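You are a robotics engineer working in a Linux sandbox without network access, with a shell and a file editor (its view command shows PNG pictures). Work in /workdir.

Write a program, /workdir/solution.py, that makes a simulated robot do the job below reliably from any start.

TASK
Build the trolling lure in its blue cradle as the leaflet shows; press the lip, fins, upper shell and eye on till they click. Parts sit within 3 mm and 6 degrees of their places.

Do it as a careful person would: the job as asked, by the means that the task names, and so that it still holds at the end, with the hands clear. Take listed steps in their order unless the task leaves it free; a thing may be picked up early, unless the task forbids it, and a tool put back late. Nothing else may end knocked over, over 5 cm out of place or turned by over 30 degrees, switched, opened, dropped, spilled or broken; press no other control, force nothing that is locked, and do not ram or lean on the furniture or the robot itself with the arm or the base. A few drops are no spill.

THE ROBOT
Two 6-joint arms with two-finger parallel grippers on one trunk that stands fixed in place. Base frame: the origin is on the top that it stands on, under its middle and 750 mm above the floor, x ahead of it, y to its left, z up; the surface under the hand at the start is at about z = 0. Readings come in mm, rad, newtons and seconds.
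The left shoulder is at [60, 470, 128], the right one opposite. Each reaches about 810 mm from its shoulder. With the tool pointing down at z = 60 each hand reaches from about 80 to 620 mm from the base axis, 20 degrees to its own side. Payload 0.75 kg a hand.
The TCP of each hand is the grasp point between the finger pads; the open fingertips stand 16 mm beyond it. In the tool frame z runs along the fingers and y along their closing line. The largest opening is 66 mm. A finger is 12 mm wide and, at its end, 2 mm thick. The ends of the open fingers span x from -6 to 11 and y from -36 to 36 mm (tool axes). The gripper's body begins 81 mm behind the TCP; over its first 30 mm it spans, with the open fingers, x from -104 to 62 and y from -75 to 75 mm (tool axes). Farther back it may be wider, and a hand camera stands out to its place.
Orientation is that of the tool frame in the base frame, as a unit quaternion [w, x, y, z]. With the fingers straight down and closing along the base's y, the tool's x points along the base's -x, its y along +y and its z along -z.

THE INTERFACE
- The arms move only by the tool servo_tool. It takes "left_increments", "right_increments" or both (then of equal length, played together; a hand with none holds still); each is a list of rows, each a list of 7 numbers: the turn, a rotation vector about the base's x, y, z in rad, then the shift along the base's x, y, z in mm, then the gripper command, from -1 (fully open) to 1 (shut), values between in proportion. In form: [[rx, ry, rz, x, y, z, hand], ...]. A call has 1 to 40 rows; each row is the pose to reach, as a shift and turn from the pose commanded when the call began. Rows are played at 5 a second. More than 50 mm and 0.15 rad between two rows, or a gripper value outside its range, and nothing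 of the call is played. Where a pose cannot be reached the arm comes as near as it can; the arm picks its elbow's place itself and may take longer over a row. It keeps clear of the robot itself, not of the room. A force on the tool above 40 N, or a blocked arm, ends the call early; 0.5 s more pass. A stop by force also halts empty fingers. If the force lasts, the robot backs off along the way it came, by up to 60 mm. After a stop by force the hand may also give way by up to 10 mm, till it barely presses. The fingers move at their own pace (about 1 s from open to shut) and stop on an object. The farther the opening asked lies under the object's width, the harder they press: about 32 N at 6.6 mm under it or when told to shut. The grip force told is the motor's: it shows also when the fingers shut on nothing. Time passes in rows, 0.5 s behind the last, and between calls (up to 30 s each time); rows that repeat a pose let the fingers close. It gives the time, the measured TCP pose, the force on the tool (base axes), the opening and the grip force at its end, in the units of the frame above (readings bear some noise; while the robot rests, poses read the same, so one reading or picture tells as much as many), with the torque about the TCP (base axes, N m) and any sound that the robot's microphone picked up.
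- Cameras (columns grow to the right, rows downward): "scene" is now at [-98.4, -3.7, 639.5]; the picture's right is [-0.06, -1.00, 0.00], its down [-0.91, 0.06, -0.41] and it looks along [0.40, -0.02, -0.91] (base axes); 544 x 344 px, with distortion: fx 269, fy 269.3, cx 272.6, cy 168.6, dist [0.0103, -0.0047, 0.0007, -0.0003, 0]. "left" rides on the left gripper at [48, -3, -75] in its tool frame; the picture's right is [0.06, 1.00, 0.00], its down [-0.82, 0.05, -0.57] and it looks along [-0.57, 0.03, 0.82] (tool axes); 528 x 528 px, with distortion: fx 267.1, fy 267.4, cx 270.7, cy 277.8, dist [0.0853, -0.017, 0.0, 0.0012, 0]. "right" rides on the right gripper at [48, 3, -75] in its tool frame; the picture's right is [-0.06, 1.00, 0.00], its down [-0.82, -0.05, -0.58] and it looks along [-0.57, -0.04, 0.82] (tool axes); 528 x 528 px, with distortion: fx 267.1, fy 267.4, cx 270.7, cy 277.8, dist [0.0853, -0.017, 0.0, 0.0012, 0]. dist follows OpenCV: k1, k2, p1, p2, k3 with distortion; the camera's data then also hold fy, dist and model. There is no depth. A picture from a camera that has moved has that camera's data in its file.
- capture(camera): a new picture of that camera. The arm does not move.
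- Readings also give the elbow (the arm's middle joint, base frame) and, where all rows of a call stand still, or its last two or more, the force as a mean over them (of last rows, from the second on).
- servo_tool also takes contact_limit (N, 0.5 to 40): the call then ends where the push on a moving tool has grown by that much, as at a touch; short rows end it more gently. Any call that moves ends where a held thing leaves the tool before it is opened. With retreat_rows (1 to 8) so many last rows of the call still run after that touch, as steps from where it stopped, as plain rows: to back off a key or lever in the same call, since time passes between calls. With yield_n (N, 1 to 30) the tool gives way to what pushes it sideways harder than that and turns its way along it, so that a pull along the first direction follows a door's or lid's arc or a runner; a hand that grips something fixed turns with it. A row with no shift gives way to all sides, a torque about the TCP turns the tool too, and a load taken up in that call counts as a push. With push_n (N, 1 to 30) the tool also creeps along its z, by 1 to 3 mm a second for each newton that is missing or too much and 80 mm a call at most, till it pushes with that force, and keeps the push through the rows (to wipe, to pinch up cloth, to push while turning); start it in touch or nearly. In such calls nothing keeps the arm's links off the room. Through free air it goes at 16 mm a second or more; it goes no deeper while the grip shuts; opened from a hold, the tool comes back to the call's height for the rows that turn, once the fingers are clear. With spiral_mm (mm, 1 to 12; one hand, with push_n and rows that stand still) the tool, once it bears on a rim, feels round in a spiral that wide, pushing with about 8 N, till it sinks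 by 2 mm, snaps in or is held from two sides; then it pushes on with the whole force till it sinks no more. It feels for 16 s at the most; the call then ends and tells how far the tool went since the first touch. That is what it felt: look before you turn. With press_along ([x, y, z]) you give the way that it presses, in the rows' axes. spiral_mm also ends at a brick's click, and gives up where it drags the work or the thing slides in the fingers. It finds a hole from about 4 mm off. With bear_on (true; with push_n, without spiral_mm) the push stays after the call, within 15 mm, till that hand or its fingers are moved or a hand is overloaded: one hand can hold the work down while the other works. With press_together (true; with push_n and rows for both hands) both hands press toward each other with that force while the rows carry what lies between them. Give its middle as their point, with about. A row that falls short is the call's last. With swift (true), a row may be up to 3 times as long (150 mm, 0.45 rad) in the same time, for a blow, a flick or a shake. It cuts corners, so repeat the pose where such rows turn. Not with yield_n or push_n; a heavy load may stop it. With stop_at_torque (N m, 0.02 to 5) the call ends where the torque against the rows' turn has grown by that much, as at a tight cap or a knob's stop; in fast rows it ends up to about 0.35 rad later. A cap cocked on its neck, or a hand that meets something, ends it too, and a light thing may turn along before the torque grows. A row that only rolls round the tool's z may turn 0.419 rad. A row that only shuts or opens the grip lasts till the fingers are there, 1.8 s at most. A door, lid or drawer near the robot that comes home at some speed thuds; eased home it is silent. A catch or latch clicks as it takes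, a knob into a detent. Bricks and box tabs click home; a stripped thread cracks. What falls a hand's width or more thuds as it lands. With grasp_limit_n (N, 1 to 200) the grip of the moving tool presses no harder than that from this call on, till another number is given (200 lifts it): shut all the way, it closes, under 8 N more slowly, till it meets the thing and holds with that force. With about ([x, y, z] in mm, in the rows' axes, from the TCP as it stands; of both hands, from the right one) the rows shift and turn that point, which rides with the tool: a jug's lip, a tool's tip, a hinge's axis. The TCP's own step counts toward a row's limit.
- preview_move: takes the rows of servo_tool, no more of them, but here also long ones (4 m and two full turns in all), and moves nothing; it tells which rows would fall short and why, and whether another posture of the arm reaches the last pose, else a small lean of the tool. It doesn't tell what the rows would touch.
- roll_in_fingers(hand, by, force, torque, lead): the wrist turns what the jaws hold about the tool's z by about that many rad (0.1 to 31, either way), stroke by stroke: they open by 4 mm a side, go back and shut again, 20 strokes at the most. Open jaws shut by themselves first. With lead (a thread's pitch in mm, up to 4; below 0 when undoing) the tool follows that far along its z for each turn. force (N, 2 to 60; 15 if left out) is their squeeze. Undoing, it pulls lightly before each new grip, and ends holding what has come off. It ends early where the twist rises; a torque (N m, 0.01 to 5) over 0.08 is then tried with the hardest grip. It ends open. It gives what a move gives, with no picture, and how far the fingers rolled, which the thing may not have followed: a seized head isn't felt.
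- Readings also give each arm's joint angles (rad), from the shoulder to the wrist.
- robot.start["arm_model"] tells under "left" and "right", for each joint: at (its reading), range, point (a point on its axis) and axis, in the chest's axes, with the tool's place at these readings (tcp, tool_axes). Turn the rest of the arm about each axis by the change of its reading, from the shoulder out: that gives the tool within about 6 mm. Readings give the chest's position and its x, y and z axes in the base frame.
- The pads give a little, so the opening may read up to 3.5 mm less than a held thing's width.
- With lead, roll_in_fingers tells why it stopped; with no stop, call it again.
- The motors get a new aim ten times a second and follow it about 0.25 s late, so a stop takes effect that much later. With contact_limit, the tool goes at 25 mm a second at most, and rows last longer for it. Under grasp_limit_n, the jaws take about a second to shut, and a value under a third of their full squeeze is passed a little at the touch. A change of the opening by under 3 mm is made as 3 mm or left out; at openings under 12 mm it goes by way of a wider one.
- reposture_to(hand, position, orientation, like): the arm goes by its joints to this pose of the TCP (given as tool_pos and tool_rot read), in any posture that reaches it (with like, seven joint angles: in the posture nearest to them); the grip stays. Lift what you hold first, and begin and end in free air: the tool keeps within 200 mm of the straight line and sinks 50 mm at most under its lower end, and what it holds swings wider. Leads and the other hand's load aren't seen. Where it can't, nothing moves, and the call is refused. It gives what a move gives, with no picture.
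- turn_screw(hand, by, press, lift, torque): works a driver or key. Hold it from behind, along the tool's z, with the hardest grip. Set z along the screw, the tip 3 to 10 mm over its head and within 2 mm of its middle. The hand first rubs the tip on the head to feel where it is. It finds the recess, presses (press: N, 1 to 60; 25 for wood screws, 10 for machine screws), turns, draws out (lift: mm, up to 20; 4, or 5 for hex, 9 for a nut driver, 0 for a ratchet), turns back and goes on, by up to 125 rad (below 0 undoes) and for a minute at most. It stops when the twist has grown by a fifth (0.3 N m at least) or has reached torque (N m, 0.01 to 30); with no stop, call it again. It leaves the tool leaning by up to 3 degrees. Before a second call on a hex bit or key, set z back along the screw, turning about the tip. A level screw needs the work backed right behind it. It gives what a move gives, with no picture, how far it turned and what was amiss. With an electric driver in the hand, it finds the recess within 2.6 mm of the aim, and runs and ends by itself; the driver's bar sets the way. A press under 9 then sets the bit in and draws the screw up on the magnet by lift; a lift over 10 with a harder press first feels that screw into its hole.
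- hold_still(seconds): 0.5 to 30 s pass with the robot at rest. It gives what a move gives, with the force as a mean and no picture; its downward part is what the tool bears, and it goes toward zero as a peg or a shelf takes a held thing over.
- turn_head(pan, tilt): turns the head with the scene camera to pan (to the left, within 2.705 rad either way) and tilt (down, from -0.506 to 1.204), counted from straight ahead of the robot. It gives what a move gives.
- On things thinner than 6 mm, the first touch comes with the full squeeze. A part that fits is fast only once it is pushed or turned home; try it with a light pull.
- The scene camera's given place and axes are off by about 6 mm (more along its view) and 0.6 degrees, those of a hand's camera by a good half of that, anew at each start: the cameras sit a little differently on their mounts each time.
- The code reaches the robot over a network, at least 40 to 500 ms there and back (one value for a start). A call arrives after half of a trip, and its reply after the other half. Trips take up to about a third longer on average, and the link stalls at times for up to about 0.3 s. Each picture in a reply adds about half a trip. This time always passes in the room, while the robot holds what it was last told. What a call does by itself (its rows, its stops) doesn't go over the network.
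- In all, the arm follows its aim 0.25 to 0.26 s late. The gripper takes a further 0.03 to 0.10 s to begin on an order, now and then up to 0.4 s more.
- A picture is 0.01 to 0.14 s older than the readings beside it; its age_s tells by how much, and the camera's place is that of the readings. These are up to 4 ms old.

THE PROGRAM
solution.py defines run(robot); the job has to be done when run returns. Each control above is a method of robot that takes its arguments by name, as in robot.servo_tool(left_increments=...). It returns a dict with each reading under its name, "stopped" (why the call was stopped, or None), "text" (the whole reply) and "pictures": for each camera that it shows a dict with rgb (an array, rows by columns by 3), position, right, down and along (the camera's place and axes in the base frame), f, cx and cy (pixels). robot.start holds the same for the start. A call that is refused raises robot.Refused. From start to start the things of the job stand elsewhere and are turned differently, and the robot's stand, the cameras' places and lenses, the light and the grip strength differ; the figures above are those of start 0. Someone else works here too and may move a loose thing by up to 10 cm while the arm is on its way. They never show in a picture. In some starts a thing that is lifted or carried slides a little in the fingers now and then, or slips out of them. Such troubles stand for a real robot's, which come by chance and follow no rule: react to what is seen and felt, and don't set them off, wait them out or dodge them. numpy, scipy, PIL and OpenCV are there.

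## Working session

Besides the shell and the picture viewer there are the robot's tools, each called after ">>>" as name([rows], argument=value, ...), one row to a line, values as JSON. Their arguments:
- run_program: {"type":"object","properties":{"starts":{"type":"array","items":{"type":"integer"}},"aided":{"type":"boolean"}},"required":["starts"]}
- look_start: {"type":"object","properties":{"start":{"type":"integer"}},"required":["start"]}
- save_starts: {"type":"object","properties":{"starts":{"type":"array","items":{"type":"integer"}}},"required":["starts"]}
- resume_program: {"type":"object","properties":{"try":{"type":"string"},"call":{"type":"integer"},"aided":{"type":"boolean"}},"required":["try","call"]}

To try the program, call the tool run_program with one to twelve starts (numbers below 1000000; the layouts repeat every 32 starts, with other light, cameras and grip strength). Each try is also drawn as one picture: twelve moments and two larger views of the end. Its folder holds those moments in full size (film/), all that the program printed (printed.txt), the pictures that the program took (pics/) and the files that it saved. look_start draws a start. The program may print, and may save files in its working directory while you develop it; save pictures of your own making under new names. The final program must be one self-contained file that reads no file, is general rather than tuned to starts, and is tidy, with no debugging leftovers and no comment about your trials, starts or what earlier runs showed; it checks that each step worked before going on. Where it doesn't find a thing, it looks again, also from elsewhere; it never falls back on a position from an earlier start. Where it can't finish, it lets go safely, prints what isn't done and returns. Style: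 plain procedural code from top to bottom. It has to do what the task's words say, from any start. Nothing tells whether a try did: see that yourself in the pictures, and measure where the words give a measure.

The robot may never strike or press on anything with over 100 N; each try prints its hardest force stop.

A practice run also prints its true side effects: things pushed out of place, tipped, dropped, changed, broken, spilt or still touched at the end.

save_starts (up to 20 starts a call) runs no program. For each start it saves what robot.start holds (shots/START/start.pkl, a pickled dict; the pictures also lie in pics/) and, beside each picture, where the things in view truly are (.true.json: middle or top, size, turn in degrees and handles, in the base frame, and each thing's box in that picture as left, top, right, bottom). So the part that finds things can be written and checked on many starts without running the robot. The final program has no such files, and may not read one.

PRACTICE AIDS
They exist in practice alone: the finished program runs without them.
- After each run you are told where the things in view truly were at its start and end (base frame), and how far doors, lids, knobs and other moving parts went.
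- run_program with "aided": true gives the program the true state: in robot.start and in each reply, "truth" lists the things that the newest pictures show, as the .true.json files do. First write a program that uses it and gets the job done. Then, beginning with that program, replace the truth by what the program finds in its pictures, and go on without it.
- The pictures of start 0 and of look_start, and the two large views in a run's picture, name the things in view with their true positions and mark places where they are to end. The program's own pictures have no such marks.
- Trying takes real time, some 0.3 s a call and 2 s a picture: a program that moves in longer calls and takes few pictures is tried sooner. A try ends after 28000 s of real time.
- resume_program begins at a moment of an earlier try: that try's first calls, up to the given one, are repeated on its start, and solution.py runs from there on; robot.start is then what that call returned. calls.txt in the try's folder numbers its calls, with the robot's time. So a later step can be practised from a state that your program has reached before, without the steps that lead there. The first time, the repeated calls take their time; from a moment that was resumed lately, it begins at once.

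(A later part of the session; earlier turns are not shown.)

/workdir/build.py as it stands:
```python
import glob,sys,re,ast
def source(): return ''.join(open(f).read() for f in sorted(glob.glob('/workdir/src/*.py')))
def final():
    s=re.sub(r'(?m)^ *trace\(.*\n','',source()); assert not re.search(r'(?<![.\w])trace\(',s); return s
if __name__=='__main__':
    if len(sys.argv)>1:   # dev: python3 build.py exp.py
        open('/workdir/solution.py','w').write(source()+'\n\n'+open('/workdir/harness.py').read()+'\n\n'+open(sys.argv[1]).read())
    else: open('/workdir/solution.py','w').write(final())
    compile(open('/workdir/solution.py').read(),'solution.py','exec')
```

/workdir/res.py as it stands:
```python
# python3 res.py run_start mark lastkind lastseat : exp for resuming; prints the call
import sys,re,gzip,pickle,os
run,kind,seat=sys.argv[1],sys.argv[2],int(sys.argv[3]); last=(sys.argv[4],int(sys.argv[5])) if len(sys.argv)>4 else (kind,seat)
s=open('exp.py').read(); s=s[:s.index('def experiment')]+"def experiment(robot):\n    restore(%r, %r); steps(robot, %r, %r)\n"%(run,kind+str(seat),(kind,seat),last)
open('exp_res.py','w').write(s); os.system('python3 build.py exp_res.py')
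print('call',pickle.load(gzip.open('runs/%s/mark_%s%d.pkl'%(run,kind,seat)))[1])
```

```bash
cd /workdir && python3 res.py 034_start39 lip 0 && cat src/e_room.py && cat harness.py
```

```text
call 573


# ---------------------------------------------------------------- keeping clear

MAP_CORNER, MAP_SIZE = np.array([-450, -700]), (950, 1400)
RIBS = [(-72, y, 2 * out + 7, 8, 40) for y, out in ((78, 26.1), (24, 30), (-36, 25.7), (-88, 17.3))]
STANDS = [(100, 197, 64, 8, 27), (100, 68, 56, 8, 27), (100, -70, 68, 8, 20), (100, -190, 68, 8, 20)]
LEAFLET_HALF = 210
ELBOW_ROOM = 28      # what one arm keeps from the other
BODY = np.vstack([box(np.linspace(-35, 30, 4), np.linspace(-75, 75, 7), (-97, -130)),
                  box(np.linspace(-108, -50, 4), (-30, 0, 30), (-97, -135)), box(-72, (-52, 52), -97),
                  box((40, 62), (-25, 0, 25), (-82, -120)), box((-50, 50), (-50, 50), -200)])
WORLD = {'clicks': 0, 'lure home': False, 'failed grasps': [], 'doubted': []}
PARTS = []


def surface_points(piece, spacing=1.0):
    """Points spread over a convex piece."""
    points = []
    for corners in piece[ConvexHull(piece).simplices]:
        steps = np.linspace(0, 1, int(np.ptp(corners, axis=0).max() / spacing) + 2)
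        a, b = (grid.ravel() for grid in np.meshgrid(steps, steps))
        points.append(np.c_[a, b, 1 - a - b][a + b < 1.001] @ corners)
    points = np.vstack(points)
    return points[np.unique((points / spacing).round(), axis=0, return_index=True)[1]]


CLOUDS = {kind: np.vstack([surface_points(piece, 0.8) for piece in shape[0]]) for kind, shape in SHAPES.items()}
FINGER_CLOUD, BODY_CLOUD = (np.vstack([surface_points(block, 10) for block in blocks])
                            for blocks in (FINGER_BLOCKS, BODY_BLOCKS))


def cells(points):
    index = np.clip((points[..., :2] - MAP_CORNER).round().astype(int), 0, np.array(MAP_SIZE) - 1)
    return index[..., 0], index[..., 1]


def map_room(base, leaflet=pose((160, 0, 0)), half=290):
    """The heights of all that is fixed: the kit, the leaflet, the feet of the arms and of the camera's post."""
    x, y = np.meshgrid(*[np.arange(n) + c for n, c in zip(MAP_SIZE, MAP_CORNER)], indexing='ij')
    ground = np.zeros(MAP_SIZE, np.float32)
    for a, b, length, width, top in [(0, 0, *2 * MAT_HALF, MAT_TOP), PLATE] + HOLDERS + STANDS + RIBS + POSTS:
        ground[(abs(x - a) <= length / 2) & (abs(y - b) <= width / 2)] = top
    table = np.dstack([x, y, 0 * x])
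    x, y, _ = np.moveaxis(carry(inverse(leaflet), table), -1, 0)
    walls = np.clip(1.9 * x, 0, 270) * (abs(y) < half) * (x < 200)
    x, y, _ = np.moveaxis(carry(inverse(base), table), -1, 0)
    post = np.clip(2.5 * (40 - x), 0, 600) * (abs(y) < 36)
    walls = np.max([walls, post, 12 * (np.hypot(x + 6, y) < 54), 600 * (np.hypot(x, y) < 24)], axis=0)
    for arm in ARMS.values():
        away = np.hypot(x - arm['shoulder'][0], y - arm['shoulder'][1])
        walls = np.maximum(walls, np.select([away < 80, away < 120], [200, 30]))
    WORLD['ground'], WORLD['walls'] = ground, walls.astype(np.float32)


def height_map(without=()):
    heights = np.maximum(WORLD['ground'], WORLD['walls'])
    for part in PARTS:
        if part['pose'] is not None and not any(part is other for other in without):
            points = carry(part['pose'], CLOUDS[part['kind']])
            np.maximum.at(heights, cells(points), points[:, 2])
    return heights


def widened(heights, by):
    return cv2.dilate(heights, cv2.getStructuringElement(cv2.MORPH_ELLIPSE, (2 * by + 1, 2 * by + 1)))


def finger_points(width, backs=(0, 2, 4, 7, 10, 14, 19, 25, 32, 41, 53, 75)):
    return np.vstack([box(np.linspace(-5.2 - .35 * back, 5.4 + .2 * back, 5),
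                          np.outer((-1, 1), width / 2 + np.array([.1 * back, .5 + .28 * back, 1 + .45 * back])), -back)
                      for back in backs])


def clearance(heights, T, points):
    """How high the lowest of the points that ride with T stays over the map."""
    points = carry(T, points)
    return (points[..., 2] - heights[cells(points)]).min(-1)


def held_parts():
    return [part for part in PARTS if part['hand']]


def hand_points(hand):
    """The hand with what it holds."""
    points = [BODY, finger_points(ARMS[hand]['width'], (0, 10, 25, 50))]
    return np.vstack(points + [carry(part['in hand'], CLOUDS[part['kind']][::40]) for part in PARTS if part['hand'] == hand])


def hand_cloud(width):
    return np.vstack([(FINGER_CLOUD + [0, width / 2, 0]) * [1, side, 1] for side in (1, -1)] + [BODY_CLOUD])


def arm_cloud(hand, T):
    """Points all over the hand and along the forearm, with the tool at T."""
    q = joints_for(hand, T)
    arm = ARMS[hand]
    elbow = arm['shoulder'] + arm['links'][0] * (spin(2, q[0]) @ spin(1, q[1]))[:, 2]
    forearm = np.linspace(carry(arm['base'], elbow[None])[0], T[:3, 3] - 180 * T[:3, 2], 16)
    return np.vstack([carry(T, hand_cloud(arm['width'])), (forearm[:, None] + box(*[(-25, 25)] * 3)).reshape(-1, 3)])


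def distance_to(cloud, points):
    return cKDTree(cloud).query(points, distance_upper_bound=100)[0]


def follow(robot, hand, goal, pace=40.0):
    """Goes to these joint angles evenly."""
    arm = ARMS[hand]
    while True:
        aim = arm['q'] + arm['slack']
        end = goal + np.clip(arm['slack'] + 3 * (goal - arm['q']), -FRICTION_BAND, FRICTION_BAND)
        path = forward(hand, np.linspace(aim, end, 21))
        steps = np.abs(displacement(path[:-1], path[1:])).reshape(-1, 2, 3)
        count = int(25 * (np.linalg.norm(steps, axis=2) / [0.14, pace]).max()) + 2
        share = np.arange(1, count + 1) / count
        share = (share - 0.25 * np.sin(2 * np.pi * share) / (2 * np.pi))[:38, None]
        reply = play(robot, hand, forward(hand, aim + share * (end - aim)), 2)
        if reply['stopped'] or count <= 38:
            return reply


def raised(hand, T, by):
    return np.clip(joints_for(hand, shifted(T, by * UP)), JOINT_LOW, JOINT_HIGH)


def route(hand, T, start=None):
    """Joint angles by which the hand gets to T over all that stands between, and the room that the other arm leaves."""
    heights, points = widened(height_map(held_parts()), 12), hand_points(hand)
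    start = tool(hand) if start is None else start
    for level in np.arange(0, 240, 15):
        ups = [max(level - end[2, 3], 0) for end in (start, T)]
        ends = [raised(hand, end, up) for end, up in zip((start, T), ups)]
        way = true_pose(hand, np.linspace(*ends, 60), ARMS[hand]['calibration'])
        off_ends = np.minimum(*[np.linalg.norm(displacement(way, way[k]) * ([100] * 3 + [1] * 3), axis=1) for k in (0, -1)])
        if (clearance(heights, way, points) > np.minimum(8 + off_ends / 3, 22)).all():
            break
    other = arm_cloud(OTHER[hand], tool(OTHER[hand]))
    room = distance_to(other, np.vstack([arm_cloud(hand, on) for on in [*way[2::4], T]])).min()
    return ends[:1] * int(ups[0] > 0) + ends[1:] + [raised(hand, T, 0)] * int(ups[1] > 0), room


def travel(robot, hand, T, ask_way=True):
    """Takes the hand to T, and the other one out of its way if asked; tells whether nothing stopped it."""
    stops, room = route(hand, T)
    crossing = SIDES[hand] * (T[1, 3] - tool(OTHER[hand])[1, 3]) < 0
    if ask_way and (crossing or room < ELBOW_ROOM) and not park(robot, OTHER[hand]):
        if not park_both(robot):
            return False
        stops = route(hand, T)[0]
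    return not any(follow(robot, hand, q)['stopped'] for q in stops)


def tool_turns(leans):
    """Directions of the tool: straight down and leaning by these degrees to all sides, at all turns about itself."""
    angles = np.radians(np.arange(0, 360, 15))
    leaning = np.vstack([turn(np.radians(lean) * np.c_[np.cos(angles), np.sin(angles), 0 * angles][::2 if lean else 24])
                         for lean in leans])
    return (leaning[:, None] @ spin(2, angles) @ DOWN).reshape(-1, 3, 3)


def shunned(hand, T):
    """A price for poses in which the hand comes near its own shoulder, or which are like one that it was refused."""
    q, near = joints_for(hand, T), np.linalg.norm(T[..., :3, 3] - 110 * T[..., :3, 2] - shoulder(hand), axis=-1)
    price = 0.3 * np.maximum(200 - near, 0)
    for refused in ARMS[hand]['refused']:
        price = np.maximum(price, 12 - np.linalg.norm((q - refused) * [60, 60, 60, 25, 25, 15], axis=-1))
    return price


def effort(hand, T):
    """How unwelcome a pose is to the arm: out of reach, near its limits or leaning."""
    room, stretch = joint_room(hand, T), np.maximum(1.1 - joints_for(hand, T)[..., 2], 0)
    price = 3 * np.maximum(0.15 - room, 0) / 0.15 + 2 * stretch + 5 * (1 + T[..., 2, 2]) + shunned(hand, T)
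    return np.where(room > 0, price, np.inf)


def way_to(hand, T):
    return np.abs(joints_for(hand, T) - ARMS[hand]['q']) @ [1, 1, 1, .5, .5, .25]


VIEW_TURNS = tool_turns((0, 15, 30, 45))


def viewpoint(hand, place, distance, along=-UP):
    """A pose from which the hand's camera sees a place clear of its fingers, as nearly along a direction as it can."""
    ray = unit([-0.17, 0, 1])
    T = pose(place, VIEW_TURNS) @ pose(-distance * ray - ARMS[hand]['mount'][:3, 3])
    cost = effort(hand, T) + way_to(hand, T) + 3 * np.linalg.norm(VIEW_TURNS @ ray - unit(along), axis=1)
    cost[clearance(widened(height_map(held_parts()), 12), T, hand_points(hand)) < 15] = np.inf
    return T[cost.argmin()] if np.isfinite(cost.min()) else None


WATCH_RAYS = unit([(-0.08, 0, 1), (-0.08, 0.4, 1), (-0.08, -0.4, 1), (-0.45, 0, 1), (-0.85, 0, 1)])


def watch(robot, hand, place, facing=(0, 0, 0)):
    """Brings a hand to where its camera sees, from the side, what the other one does at a place."""
    other, mount = tool(OTHER[hand]), ARMS[hand]['mount']
    ARMS[hand]['grip'] = -1.0
    cloud, heights = arm_cloud(OTHER[hand], other), widened(height_map(held_parts()), 12)
    T = np.vstack([[tool(hand)]] + [pose(place, VIEW_TURNS) @ pose(-distance * ray - mount[:3, 3])
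                                    for distance in (150, 175, 205, 240, 280) for ray in WATCH_RAYS])
    sight = place - (T @ mount)[:, :3, 3]
    distance, toward = np.linalg.norm(sight, axis=1), unit(sight)
    crossing = toward @ unit(place - (other @ ARMS[OTHER[hand]]['mount'])[:3, 3])
    cost = (distance / 45 + 4 * crossing ** 2 + 5 * np.abs(toward[:, 2] + 0.62) - 3 * np.abs(toward @ facing)
            + 0.4 * way_to(hand, T) + 15 * np.maximum(0.25 - joint_room(hand, T), 0) + shunned(hand, T))
    cost[joint_room(hand, T) < 0.08] = np.inf
    cost[0] += -0.8 if ARMS[hand]['width'] > 60 and (WATCH_RAYS @ (toward[0] @ T[0, :3, :3])).max() > 0.985 else np.inf
    points = np.vstack([BODY, finger_points(66, (0, 25, 50))])
    order = cost.argsort()[:min(np.isfinite(cost).sum(), 4000)]
    order = order[clearance(heights, T[order], points) > 14]
    order = order[(distance_to(cloud, carry(T[order], points)).min(1) > 42) | (order == 0)]
    line = place - toward[order, None] * np.arange(25, 150, 8)[:, None]
    cost = (cost[order] + 0.4 * np.maximum(14 - distance_to(cloud, line).min(1), 0)
            + 9 * (line[..., 2] < heights[cells(line)]).any(1))
    for best in order[cost.argsort()][:240:4]:
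        if best == 0 or route(hand, T[best])[1] > ELBOW_ROOM:
            trace('watch', hand, int(best), int(distance[best]), toward[best], crossing[best])
            return best == 0 or travel(robot, hand, T[best], False)
    trace('watch none')
    return False


ESCAPES = np.array(sorted(box((0, -60, 60), (0, -60, 60), (0, 50, 130)), key=np.linalg.norm))


def park(robot, hand, least=ELBOW_ROOM):
    """Takes a hand to its own side, with a step round the other one if need be; tells whether it is there."""
    T = ARMS[hand]['base'] @ pose((270, SIDES[hand] * 370, 175), spin(2, -SIDES[hand] * 0.45) @ DOWN)
    if np.linalg.norm(tool(hand)[:3, 3] - T[:3, 3]) < 30:
        return True
    if route(hand, T)[1] > least:
        return travel(robot, hand, T, False)
    heights = widened(height_map(held_parts()), 12)
    for aside in shifted(tool(hand), ESCAPES[1:]):
        if (joint_room(hand, aside) > 0 and clearance(heights, aside, hand_points(hand)) > 15
                and route(hand, aside)[1] > least and route(hand, T, aside)[1] > least):
            trace('escape', hand, aside[:3, 3] - tool(hand)[:3, 3])
            return travel(robot, hand, aside, False) and travel(robot, hand, T, False)
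    return False


def park_both(robot):
    """One arm may have to go first to free the other, or pass closer to it than is welcome."""
    trace('park both')
    return any(all([park(robot, hand, least) for hand in HANDS]) for least in (ELBOW_ROOM, ELBOW_ROOM, 18, 10, 10, 4, -1))
import gzip, pickle, time, glob, os
np.set_printoptions(precision=2, suppress=True, linewidth=190)
LOG = {'calls': [], 'views': [], 'truth': None, 'n': 0, 't': 0, 'marks': []}
class Rec:
    def __init__(s, r):
        s.r = r; s.start = r.start; s.Refused = r.Refused; LOG['truth'] = r.start.get('truth'); LOG['truth0'] = LOG['truth']
        LOG['all'] = {}
    def __getattr__(s, name):
        f = getattr(s.r, name)
        def call(**k):
            rep = f(**k); LOG['n'] += 1; LOG['t'] = rep.get('t', LOG['t']); LOG['last'] = rep
            extra = {a: b for a, b in rep.items() if not a.startswith(('left', 'right', 'chest', 'head', 'text', 'truth', 'pictures', 'taken', 'stops so far', 'stopped in')) and a != 't' and b is not None}
            if extra: trace('reply', *[str(b)[:75] for b in extra.values()])
            if rep.get('truth'): LOG['truth'] = rep['truth']
            LOG['calls'].append((LOG['n'], name, {a: (b if not a.endswith('increments') else (a[0], len(b), b[-1])) for a, b in k.items()},
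                                 {a: b for a, b in rep.items() if a not in ('pictures', 'truth')}))
            return rep
        return call
_look = look
def look(robot, hand, *a, **k):
    v = _look(robot, hand, *a, **k)
    LOG['views'].append(dict({a: b for a, b in v.items() if not (isinstance(b, np.ndarray) and b.size > 1000)}, n=LOG['n'], truth=LOG['truth'], tag=LOG.get('tag'),
                             tools={h: tool(h) for h in HANDS}, widths={h: ARMS[h]['width'] for h in HANDS}, qs={h: ARMS[h]['q'] for h in HANDS},
                             parts=[dict(p) for p in PARTS]))
    os.makedirs('views', exist_ok=True); cv2.imwrite('views/%d.png' % LOG['n'], v['rgb'][:, :, ::-1], [cv2.IMWRITE_PNG_COMPRESSION, 1])
    return v
STATE = ('ARMS', 'PARTS', 'WORLD')
def slim(): return dict(ARMS=ARMS, PARTS=PARTS, WORLD={k: (v.astype(np.float16) if k in ('ground', 'walls') else v) for k, v in WORLD.items()})
def fat():
    for k in ('ground', 'walls'): WORLD[k] = WORLD[k].astype(np.float32)
    for a in ARMS.values(): a.setdefault('refused', []); a.setdefault('mount pull', a['mount certainty'] @ a.get('mount error', np.zeros(6)))
def save():
    LOG.pop('last', None)
    pickle.dump((LOG, slim()), open('log.pkl', 'wb'))
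def mark(name):
    pickle.dump((slim(), LOG['n'], LOG.get('offset')), gzip.open('mark_%s.pkl' % name, 'wb', 1))
    trace('MARK', name, round(LOG['t']))
def restore(run, name):
    st, LOG['n'], LOG['offset'] = pickle.load(gzip.open('/workdir/runs/%s/mark_%s.pkl' % (run, name), 'rb'))
    for k, v in st.items(): globals()[k].clear(); (globals()[k].update if isinstance(v, dict) else globals()[k].extend)(v)
    fat()
def truth(name=None):
    if LOG.get('offset') is None:
        LOG['offset'] = np.array([t for t in LOG['truth0'] if t['name'] == 'upper lure shell'][0]['centre']) - [100, -140, 30]
    return [dict(t, centre=np.array(t['centre']) - LOG['offset']) for t in LOG['truth'] if name is None or name in t['name']]
def down(x, y, z, yaw=0, pitch=0, roll=0):
    return pose((x, y, z), spin(2, np.radians(yaw)) @ spin(1, np.radians(pitch)) @ spin(0, np.radians(roll)) @ DOWN)
_run = run
def run(robot):
    robot = Rec(robot); t0 = time.time()
    try: experiment(robot)
    finally:
        save(); print('calls', LOG['n'], 'pics', len(LOG['views']), 'sim t', round(LOG['t']), 'real', round(time.time() - t0), 'cpu', round(time.process_time()))
def txt(r,h):
    skip=('left_','right_','left j','right j','chest','head','t:','truth')
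    return 'w%.1f g%.0f F%s | '%(r[h+'_gripper_width'],r[h+'_grasp_force'],np.round(r[h+'_ft_force']))+' '.join(l for l in r['text'].split('\n') if not l.startswith(skip))[:420]
def ps(T): return '%s r%s'%(T[:3,3].round(1),np.degrees(turn_vector(T[:3,:3])).round(1))
def tt(name): return ['%s y%d t%d'%(t['centre'].astype(int),t['yaw'],t['tilt']) for t in truth(name)]

def fmt(x):
    if isinstance(x, dict) and 'kind' in x: return '%s@%s s%.2f' % (x['kind'], middle(x['kind'], x['pose']).round(1), x['score'])
    if isinstance(x, np.ndarray) and x.shape == (4, 4): return ps(x)
    if isinstance(x, np.ndarray) and x.shape == (6,): return '%s r%s' % (x[3:].round(1), np.degrees(x[:3]).round(1))
    if isinstance(x, float): return '%.2f' % x
    return str(x)
def trace(what, *a):
    if what == 'at': a = (a[0], gap(a[1], tool(a[0])), 'lean %d' % np.degrees(np.arccos(-a[1][2, 2])), a[2])
    if what == 'lifted': a = (ARMS[a[0]]['width'],)
    if what == 'held': a = (displacement(a[1], a[0]), a[2])
    line = '%d %s %s' % (LOG['n'], what, ' '.join(fmt(x) for x in a))
    open('trace.txt', 'a').write(' '.join(line.split()) + '\n')
def true_at(kind, c):
    t = [t for t in truth() if KIND.get(t['name']) == kind]
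    return min(t, key=lambda t: np.linalg.norm(t['centre'] - c)) if t else None
KIND={'lower lure shell':'lower shell','upper lure shell':'upper shell','lead ballast weight':'lead','brass ballast weight':'brass','rattle ball':'ball','hook swivel':'swivel','diving lip':'lip','tail fin':'tail fin','back fin':'back fin','belly fin':'belly fin','lure eye':'eye'}
def restore_at(robot, run, n):
    L, st = pickle.load(open('/workdir/runs/%s/log.pkl' % run, 'rb'))
    for k, v in st.items(): globals()[k].clear(); (globals()[k].update if isinstance(v, dict) else globals()[k].extend)(v)
    PARTS[:] = [d for d in L['views'] if d['n'] <= n][-1]['parts']
    LOG['n'], LOG['offset'] = n, L.get('offset')
    r = [c[3] for c in L['calls'] if c[0] <= n and 't' in c[3]][-1]
    for h in HANDS:
        inc = [c[2][h + '_increments'] for c in L['calls'] if c[0] <= n and h + '_increments' in c[2]][-1]
        ARMS[h].update(grip=inc[2][6], slack=np.zeros(6), q=backward(h, read_pose(r, h)))
    fat()
    note_reply(r)
```

>>> resume_program(try="034_start39", call=573, aided=true)

```text
start 39: the program ran to its end; ended at 1154 s after 56 calls; force stops 0; side effects: none; picture: runs/036_start39/film.png
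truly, at the start (base frame, mm): lower lure shell middle [468.0, 179.0, 24.0], turned -90.0 degrees; lead ballast weight middle [233.0, 255.0, 21.0], turned 38.0 degrees; lead ballast weight middle [421.0, 321.0, 21.0], turned 51.0 degrees; brass ballast weight middle [225.0, 100.0, 20.0], turned -31.0 degrees; brass ballast weight middle [532.0, 287.0, 5.0], turned -91.0 degrees; rattle ball middle [470.0, 321.0, 16.0], turned -44.0 degrees; rattle ball middle [391.0, 240.0, 16.0], turned -169.0 degrees; rattle ball middle [389.0, 185.0, 16.0], turned 31.0 degrees; hook swivel middle [390.0, 138.0, 23.0], turned -90.0 degrees; hook swivel middle [390.0, 76.0, 23.0], turned -90.0 degrees; hook swivel middle [390.0, 14.0, 23.0], turned -90.0 degrees; diving lip middle [348.0, -160.0, 26.0], turned 107.0 degrees; tail fin middle [208.0, -22.0, 9.0], turned -9.0 degrees; back fin middle [467.0, -248.0, 14.0], turned 40.0 degrees; belly fin middle [253.0, -210.0, 23.0], turned 104.0 degrees; upper lure shell middle [468.0, -90.0, 30.0], turned -90.0 degrees
truly, at the end (base frame, mm): lower lure shell middle [296.0, 52.0, 34.0], turned -90.0 degrees; lead ballast weight middle [286.0, 68.0, 44.0], turned 30.0 degrees; lead ballast weight middle [286.0, 92.0, 44.0], turned 4.0 degrees; brass ballast weight middle [287.0, 44.0, 44.0], turned -30.0 degrees; brass ballast weight middle [289.0, 22.0, 44.0], turned -167.0 degrees; rattle ball middle [306.0, 112.0, 44.0], turned 13.0 degrees; hook swivel middle [298.0, 154.0, 44.0], turned 91.0 degrees; hook swivel middle [274.0, 116.0, 44.0], turned -180.0 degrees; hook swivel middle [279.0, 0.0, 44.0], turned 180.0 degrees; diving lip middle [271.0, 154.0, 44.0], turned -90.0 degrees; tail fin middle [208.0, -22.0, 9.0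], turned -9.0 degrees; back fin middle [467.0, -248.0, 14.0], turned 40.0 degrees; belly fin middle [249.0, -205.0, 19.0], turned 111.0 degrees; upper lure shell middle [468.0, -90.0, 30.0], turned -90.0 degrees; lure eye middle [359.0, -225.0, 17.0], turned 28.0 degrees; lure cradle middle [296.0, 53.0, 26.0], turned -90.0 degrees
calls 629 pics 12 sim t 1154 real 92 cpu 10
```

```bash
cd /workdir && cp -r src old/src_037 && python3 build.py exp2.py && cat src/i_job.py
```

```text
# ---------------------------------------------------------------- looking round

# Where the left hand takes its first pictures: place, turn about z and lean. The right one mirrors them.
FIRST_LOOKS = [(-10, 200, 135, 0, 0), (-30, 140, 115, -70, 0), (-40, 230, 95, 60, 0), (40, 160, 85, -130, 0),
               (-60, 210, 80, 0, 20)]
SURVEY = [(-100, 30), (70, 30), (70, 130), (-100, 130), (-100, 230), (70, 230), (70, 330), (-100, 330)]


def look_at(robot, hand, place, distance, along=-UP):
    """A list with a view of a place, or an empty one if the hand cannot see it."""
    T = viewpoint(hand, place, distance, along)
    return [look(robot, hand)] if T is not None and travel(robot, hand, T) else []


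def survey(robot):
    """Finds the kit, calibrates the arms on it and finds the parts; tells whether there is a kit."""
    meet_arms(robot)
    mat = find_mat(robot.start['pictures']['scene'])
    for pan in (0.0, 0.2, -0.2):
        if mat is None:
            note_reply(robot.turn_head(pan=pan, tilt=1.15))
            mat = find_mat(robot.capture(camera='scene')['pictures']['scene'])
    if mat is None:
        return False
    for hand in HANDS:
        ARMS[hand]['base'] = inverse(mat)
    map_room(inverse(mat))
    park_both(robot)
    views = []
    for hand, side in SIDES.items():
        own = []
        for x, y, z, yaw, lean in FIRST_LOOKS:
            T = pose((x, side * y, z), spin(2, np.radians(side * yaw)) @ spin(1, np.radians(lean)) @ DOWN)
            if joint_room(hand, T) > 0 and travel(robot, hand, T):
                own.append(look(robot, hand))
        for x, y in SURVEY:
            own += look_at(robot, hand, (x, side * y, MAT_TOP), 200)
        park(robot, hand)
        for width in (66, 20):
            open_to(robot, hand, width)
            slide(robot, hand, (0, 0, 0), hold=2)
            measure_fingers(look(robot, hand), hand)
        ARMS[hand]['grip'] = -1.0
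        learn_grey(hand, own)
        views += own
    leaflet = find_leaflet(views)
    if leaflet is not None:
        map_room(inverse(mat), leaflet @ pose((-4, 0, 0)), LEAFLET_HALF + 15)
    find_parts(views)
    find_parts(views, thorough=True)
    return True


def look_round(robot, place, distance):
    """Views of a place from two sides."""
    return [view for side in (-0.3, 0.3) for view in look_at(robot, nearer_hand(place), place, distance, (0, side, -1))]


def sweep(robot, kind, places, views):
    """Looks at these places too; tells whether that shows a missing part of this kind round them."""
    before = missing()[kind]
    if len(places) > 1:
        views += [view for place in places for view in look_at(robot, nearer_hand(place), place, 150 + RADII[kind])]
    for thorough in (False, True):
        find_parts(views, places[:, :2].mean(0), np.ptp(places[:, :2], axis=0) / 2 + 90, [kind], thorough)
        trace('search', kind, len(views), thorough, missing())
        if missing().get(kind, 0) < before:
            return True
    return False


def search(robot, kind, last, widely=True, views=(), least=1.0):
    """Looks for a missing part: round the pose that it last had, then all over the table."""
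    before, views, rounds = len(PARTS), list(views), []
    if last is not None:
        place = np.array([*middle(kind, last)[:2], floor_at(middle(kind, last)) + 6])
        views += look_round(robot, place, 150 + RADII[kind])
        near = best_views(views, place)
        accept([settled(kind, near, T, True) for T in [last] + tried_at(kind, near, place, True)], 1.4)
        rounds = [place[None], place + box((-60, 60), (-60, 60), 0)]
    rounds += [box(np.arange(-150, 130, 90), np.arange(0, 400, 95) * side, MAT_TOP) for side in (1, -1) if widely]
    if len(PARTS) == before and not any(sweep(robot, kind, places, views) for places in rounds) and least < 1:
        find_parts(views, wanted=[kind], least=least)
    if len(PARTS) > before and kind in KEYED and last is not None:
        PARTS[-1]['pose'] = nearest_same(kind, last, PARTS[-1]['pose'])
    return len(PARTS) > before


# ---------------------------------------------------------------- the job

ORDER = ('lower shell', 'lead', 'brass', 'ball', 'swivel', 'lip', 'belly fin', 'back fin', 'tail fin', 'upper shell', 'eye')


def forget(part):
    """Takes a part off the list of those whose place is known; gives the pose that it last had."""
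    PARTS[:] = [other for other in PARTS if other is not part]
    return part['pose']


def in_seat(robot, part, views):
    """Whether a part is in its seat. Where that is not to be seen, it is looked for everywhere else."""
    kind = part['kind']
    for closer in (False, True):
        views = look_round(robot, middle(kind, part['pose']), 125 + RADII[kind]) if closer else views
        if sits(part, views):
            return not lies_rolled(part, views)
    if search(robot, kind, forget(part)):
        found = PARTS[-1]['pose']
        trace('strayed', PARTS[-1], displacement(nearest_same(kind, found, part['pose']), found))
        if not is_near(found, nearest_same(kind, found, part['pose']), 2.5, 0.12):
            return False
        PARTS.pop()
    PARTS.append(part)
    return True


def finish(robot, hand, part, clicks, content):
    """Checks a part that was let go in its seat, and presses it home if it is still to click; tells whether it is done.

    If content, a part that sits but will not click is left for the upper shell to press home."""
    for attempt in range(3):
        views = lure_is_home(robot, OTHER[hand] if part is lure() or part['kind'] in CLICKING else None)
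        if part is lure():
            return bool(views)
        if WORLD['clicks'] > clicks:
            return True
        if not in_seat(robot, part, views):
            return False
        if part['kind'] not in CLICKING:
            return True
        if attempt < 2:
            poke(robot, hand, part, clicks)
    trace('unclicked')
    return content


def loose(kind):
    return [part for part in PARTS if part['kind'] == kind and part['seat'] is None]


def assemble(robot, kind, seat):
    """One step of the leaflet; tells whether it worked."""
    last, patience, misses, has_toppled, clicks = None, 9, 0, False, WORLD['clicks']
    if kind in ORDER[-2:]:
        clicks = sum(part['kind'] in CLICKING and part['seat'] is not None for part in PARTS)
    for _ in range(24):
        if not loose(kind) and not search(robot, kind, last, least=0.7):
            return False
        goal, views = seat_pose(kind, seat), []
        plan, part = min(((plan_for(part, goal, patience), part) for part in loose(kind)), key=lambda pair: pair[0]['price'])
        has_toppled |= tilt_of(kind, part['pose'][:3, :3]) > 1
        trace('plan', plan['hand'], part, plan['rest'] is not None, plan['price'])
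        if np.isfinite(plan['price']):
            views, planned = inspect(robot, plan), part['pose']
        else:
            WORLD['doubted'].append((kind, middle(kind, part['pose'])))
        if views and confirm(part, views):
            again, views = plan_for(part, goal, patience, [plan['hand']]), []
            if not np.isfinite(again['price']) and not is_near(planned, part['pose'], 3, 0.1):
                continue
            plan = again if np.isfinite(again['price']) else dict(plan, tool=part['pose'] @ inverse(planned) @ plan['tool'])
            if take(robot, part, plan):
                if plan['rest'] is not None:
                    put_down(robot, part, plan['rest'])
                    patience += 6
                elif put_in(robot, part, seat, clicks):
                    if finish(robot, plan['hand'], part, clicks, misses > (1 if kind in ('belly fin', 'back fin') else 3)):
                        return True
                    part['seat'], misses = None, misses + 1
                    for other in loose(kind) if kind in KEYED and (has_toppled or misses % 2 == 0) else []:
                        other['pose'], patience = other['pose'] @ pose(R=OVER[1]), 9
                    continue
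        last = forget(part)
        search(robot, kind, last, False, views)
    return False


def all_inside(robot):
    """Looks, before the lure is closed, whether all its loose parts are still in their seats."""
    views = [view for y in (65, -20) for view in look_round(robot, CRADLE[:3, 3] + [0, y, 0], 140)]
    return all([in_seat(robot, part, best_views(views, part['pose'][:3, 3], 3)) for part in list(PARTS)
                if part['kind'] in ('lead', 'brass', 'ball', 'swivel')])


def open_steps():
    return [(kind, seat) for kind in ORDER for seat in range(len(SEATS.get(kind, [0])))
            if not any(part['kind'] == kind and part['seat'] == seat for part in PARTS)]


def run(robot):
    if survey(robot):
        for _ in range(30):
            if not open_steps():
                break
            kind, seat = open_steps()[0]
            if (kind != 'upper shell' or all_inside(robot)) and not assemble(robot, kind, seat):
                break
        park_both(robot)
    lacking = [kind for kind, _ in open_steps()]
    lacking += ['a click'] * (not lacking and WORLD['clicks'] < len(CLICKING))
    lacking += ['the lure home in its cradle'] * (not WORLD['lure home'])
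    print('Not done: ' + ', '.join(lacking) if lacking else 'The lure is built.')
```

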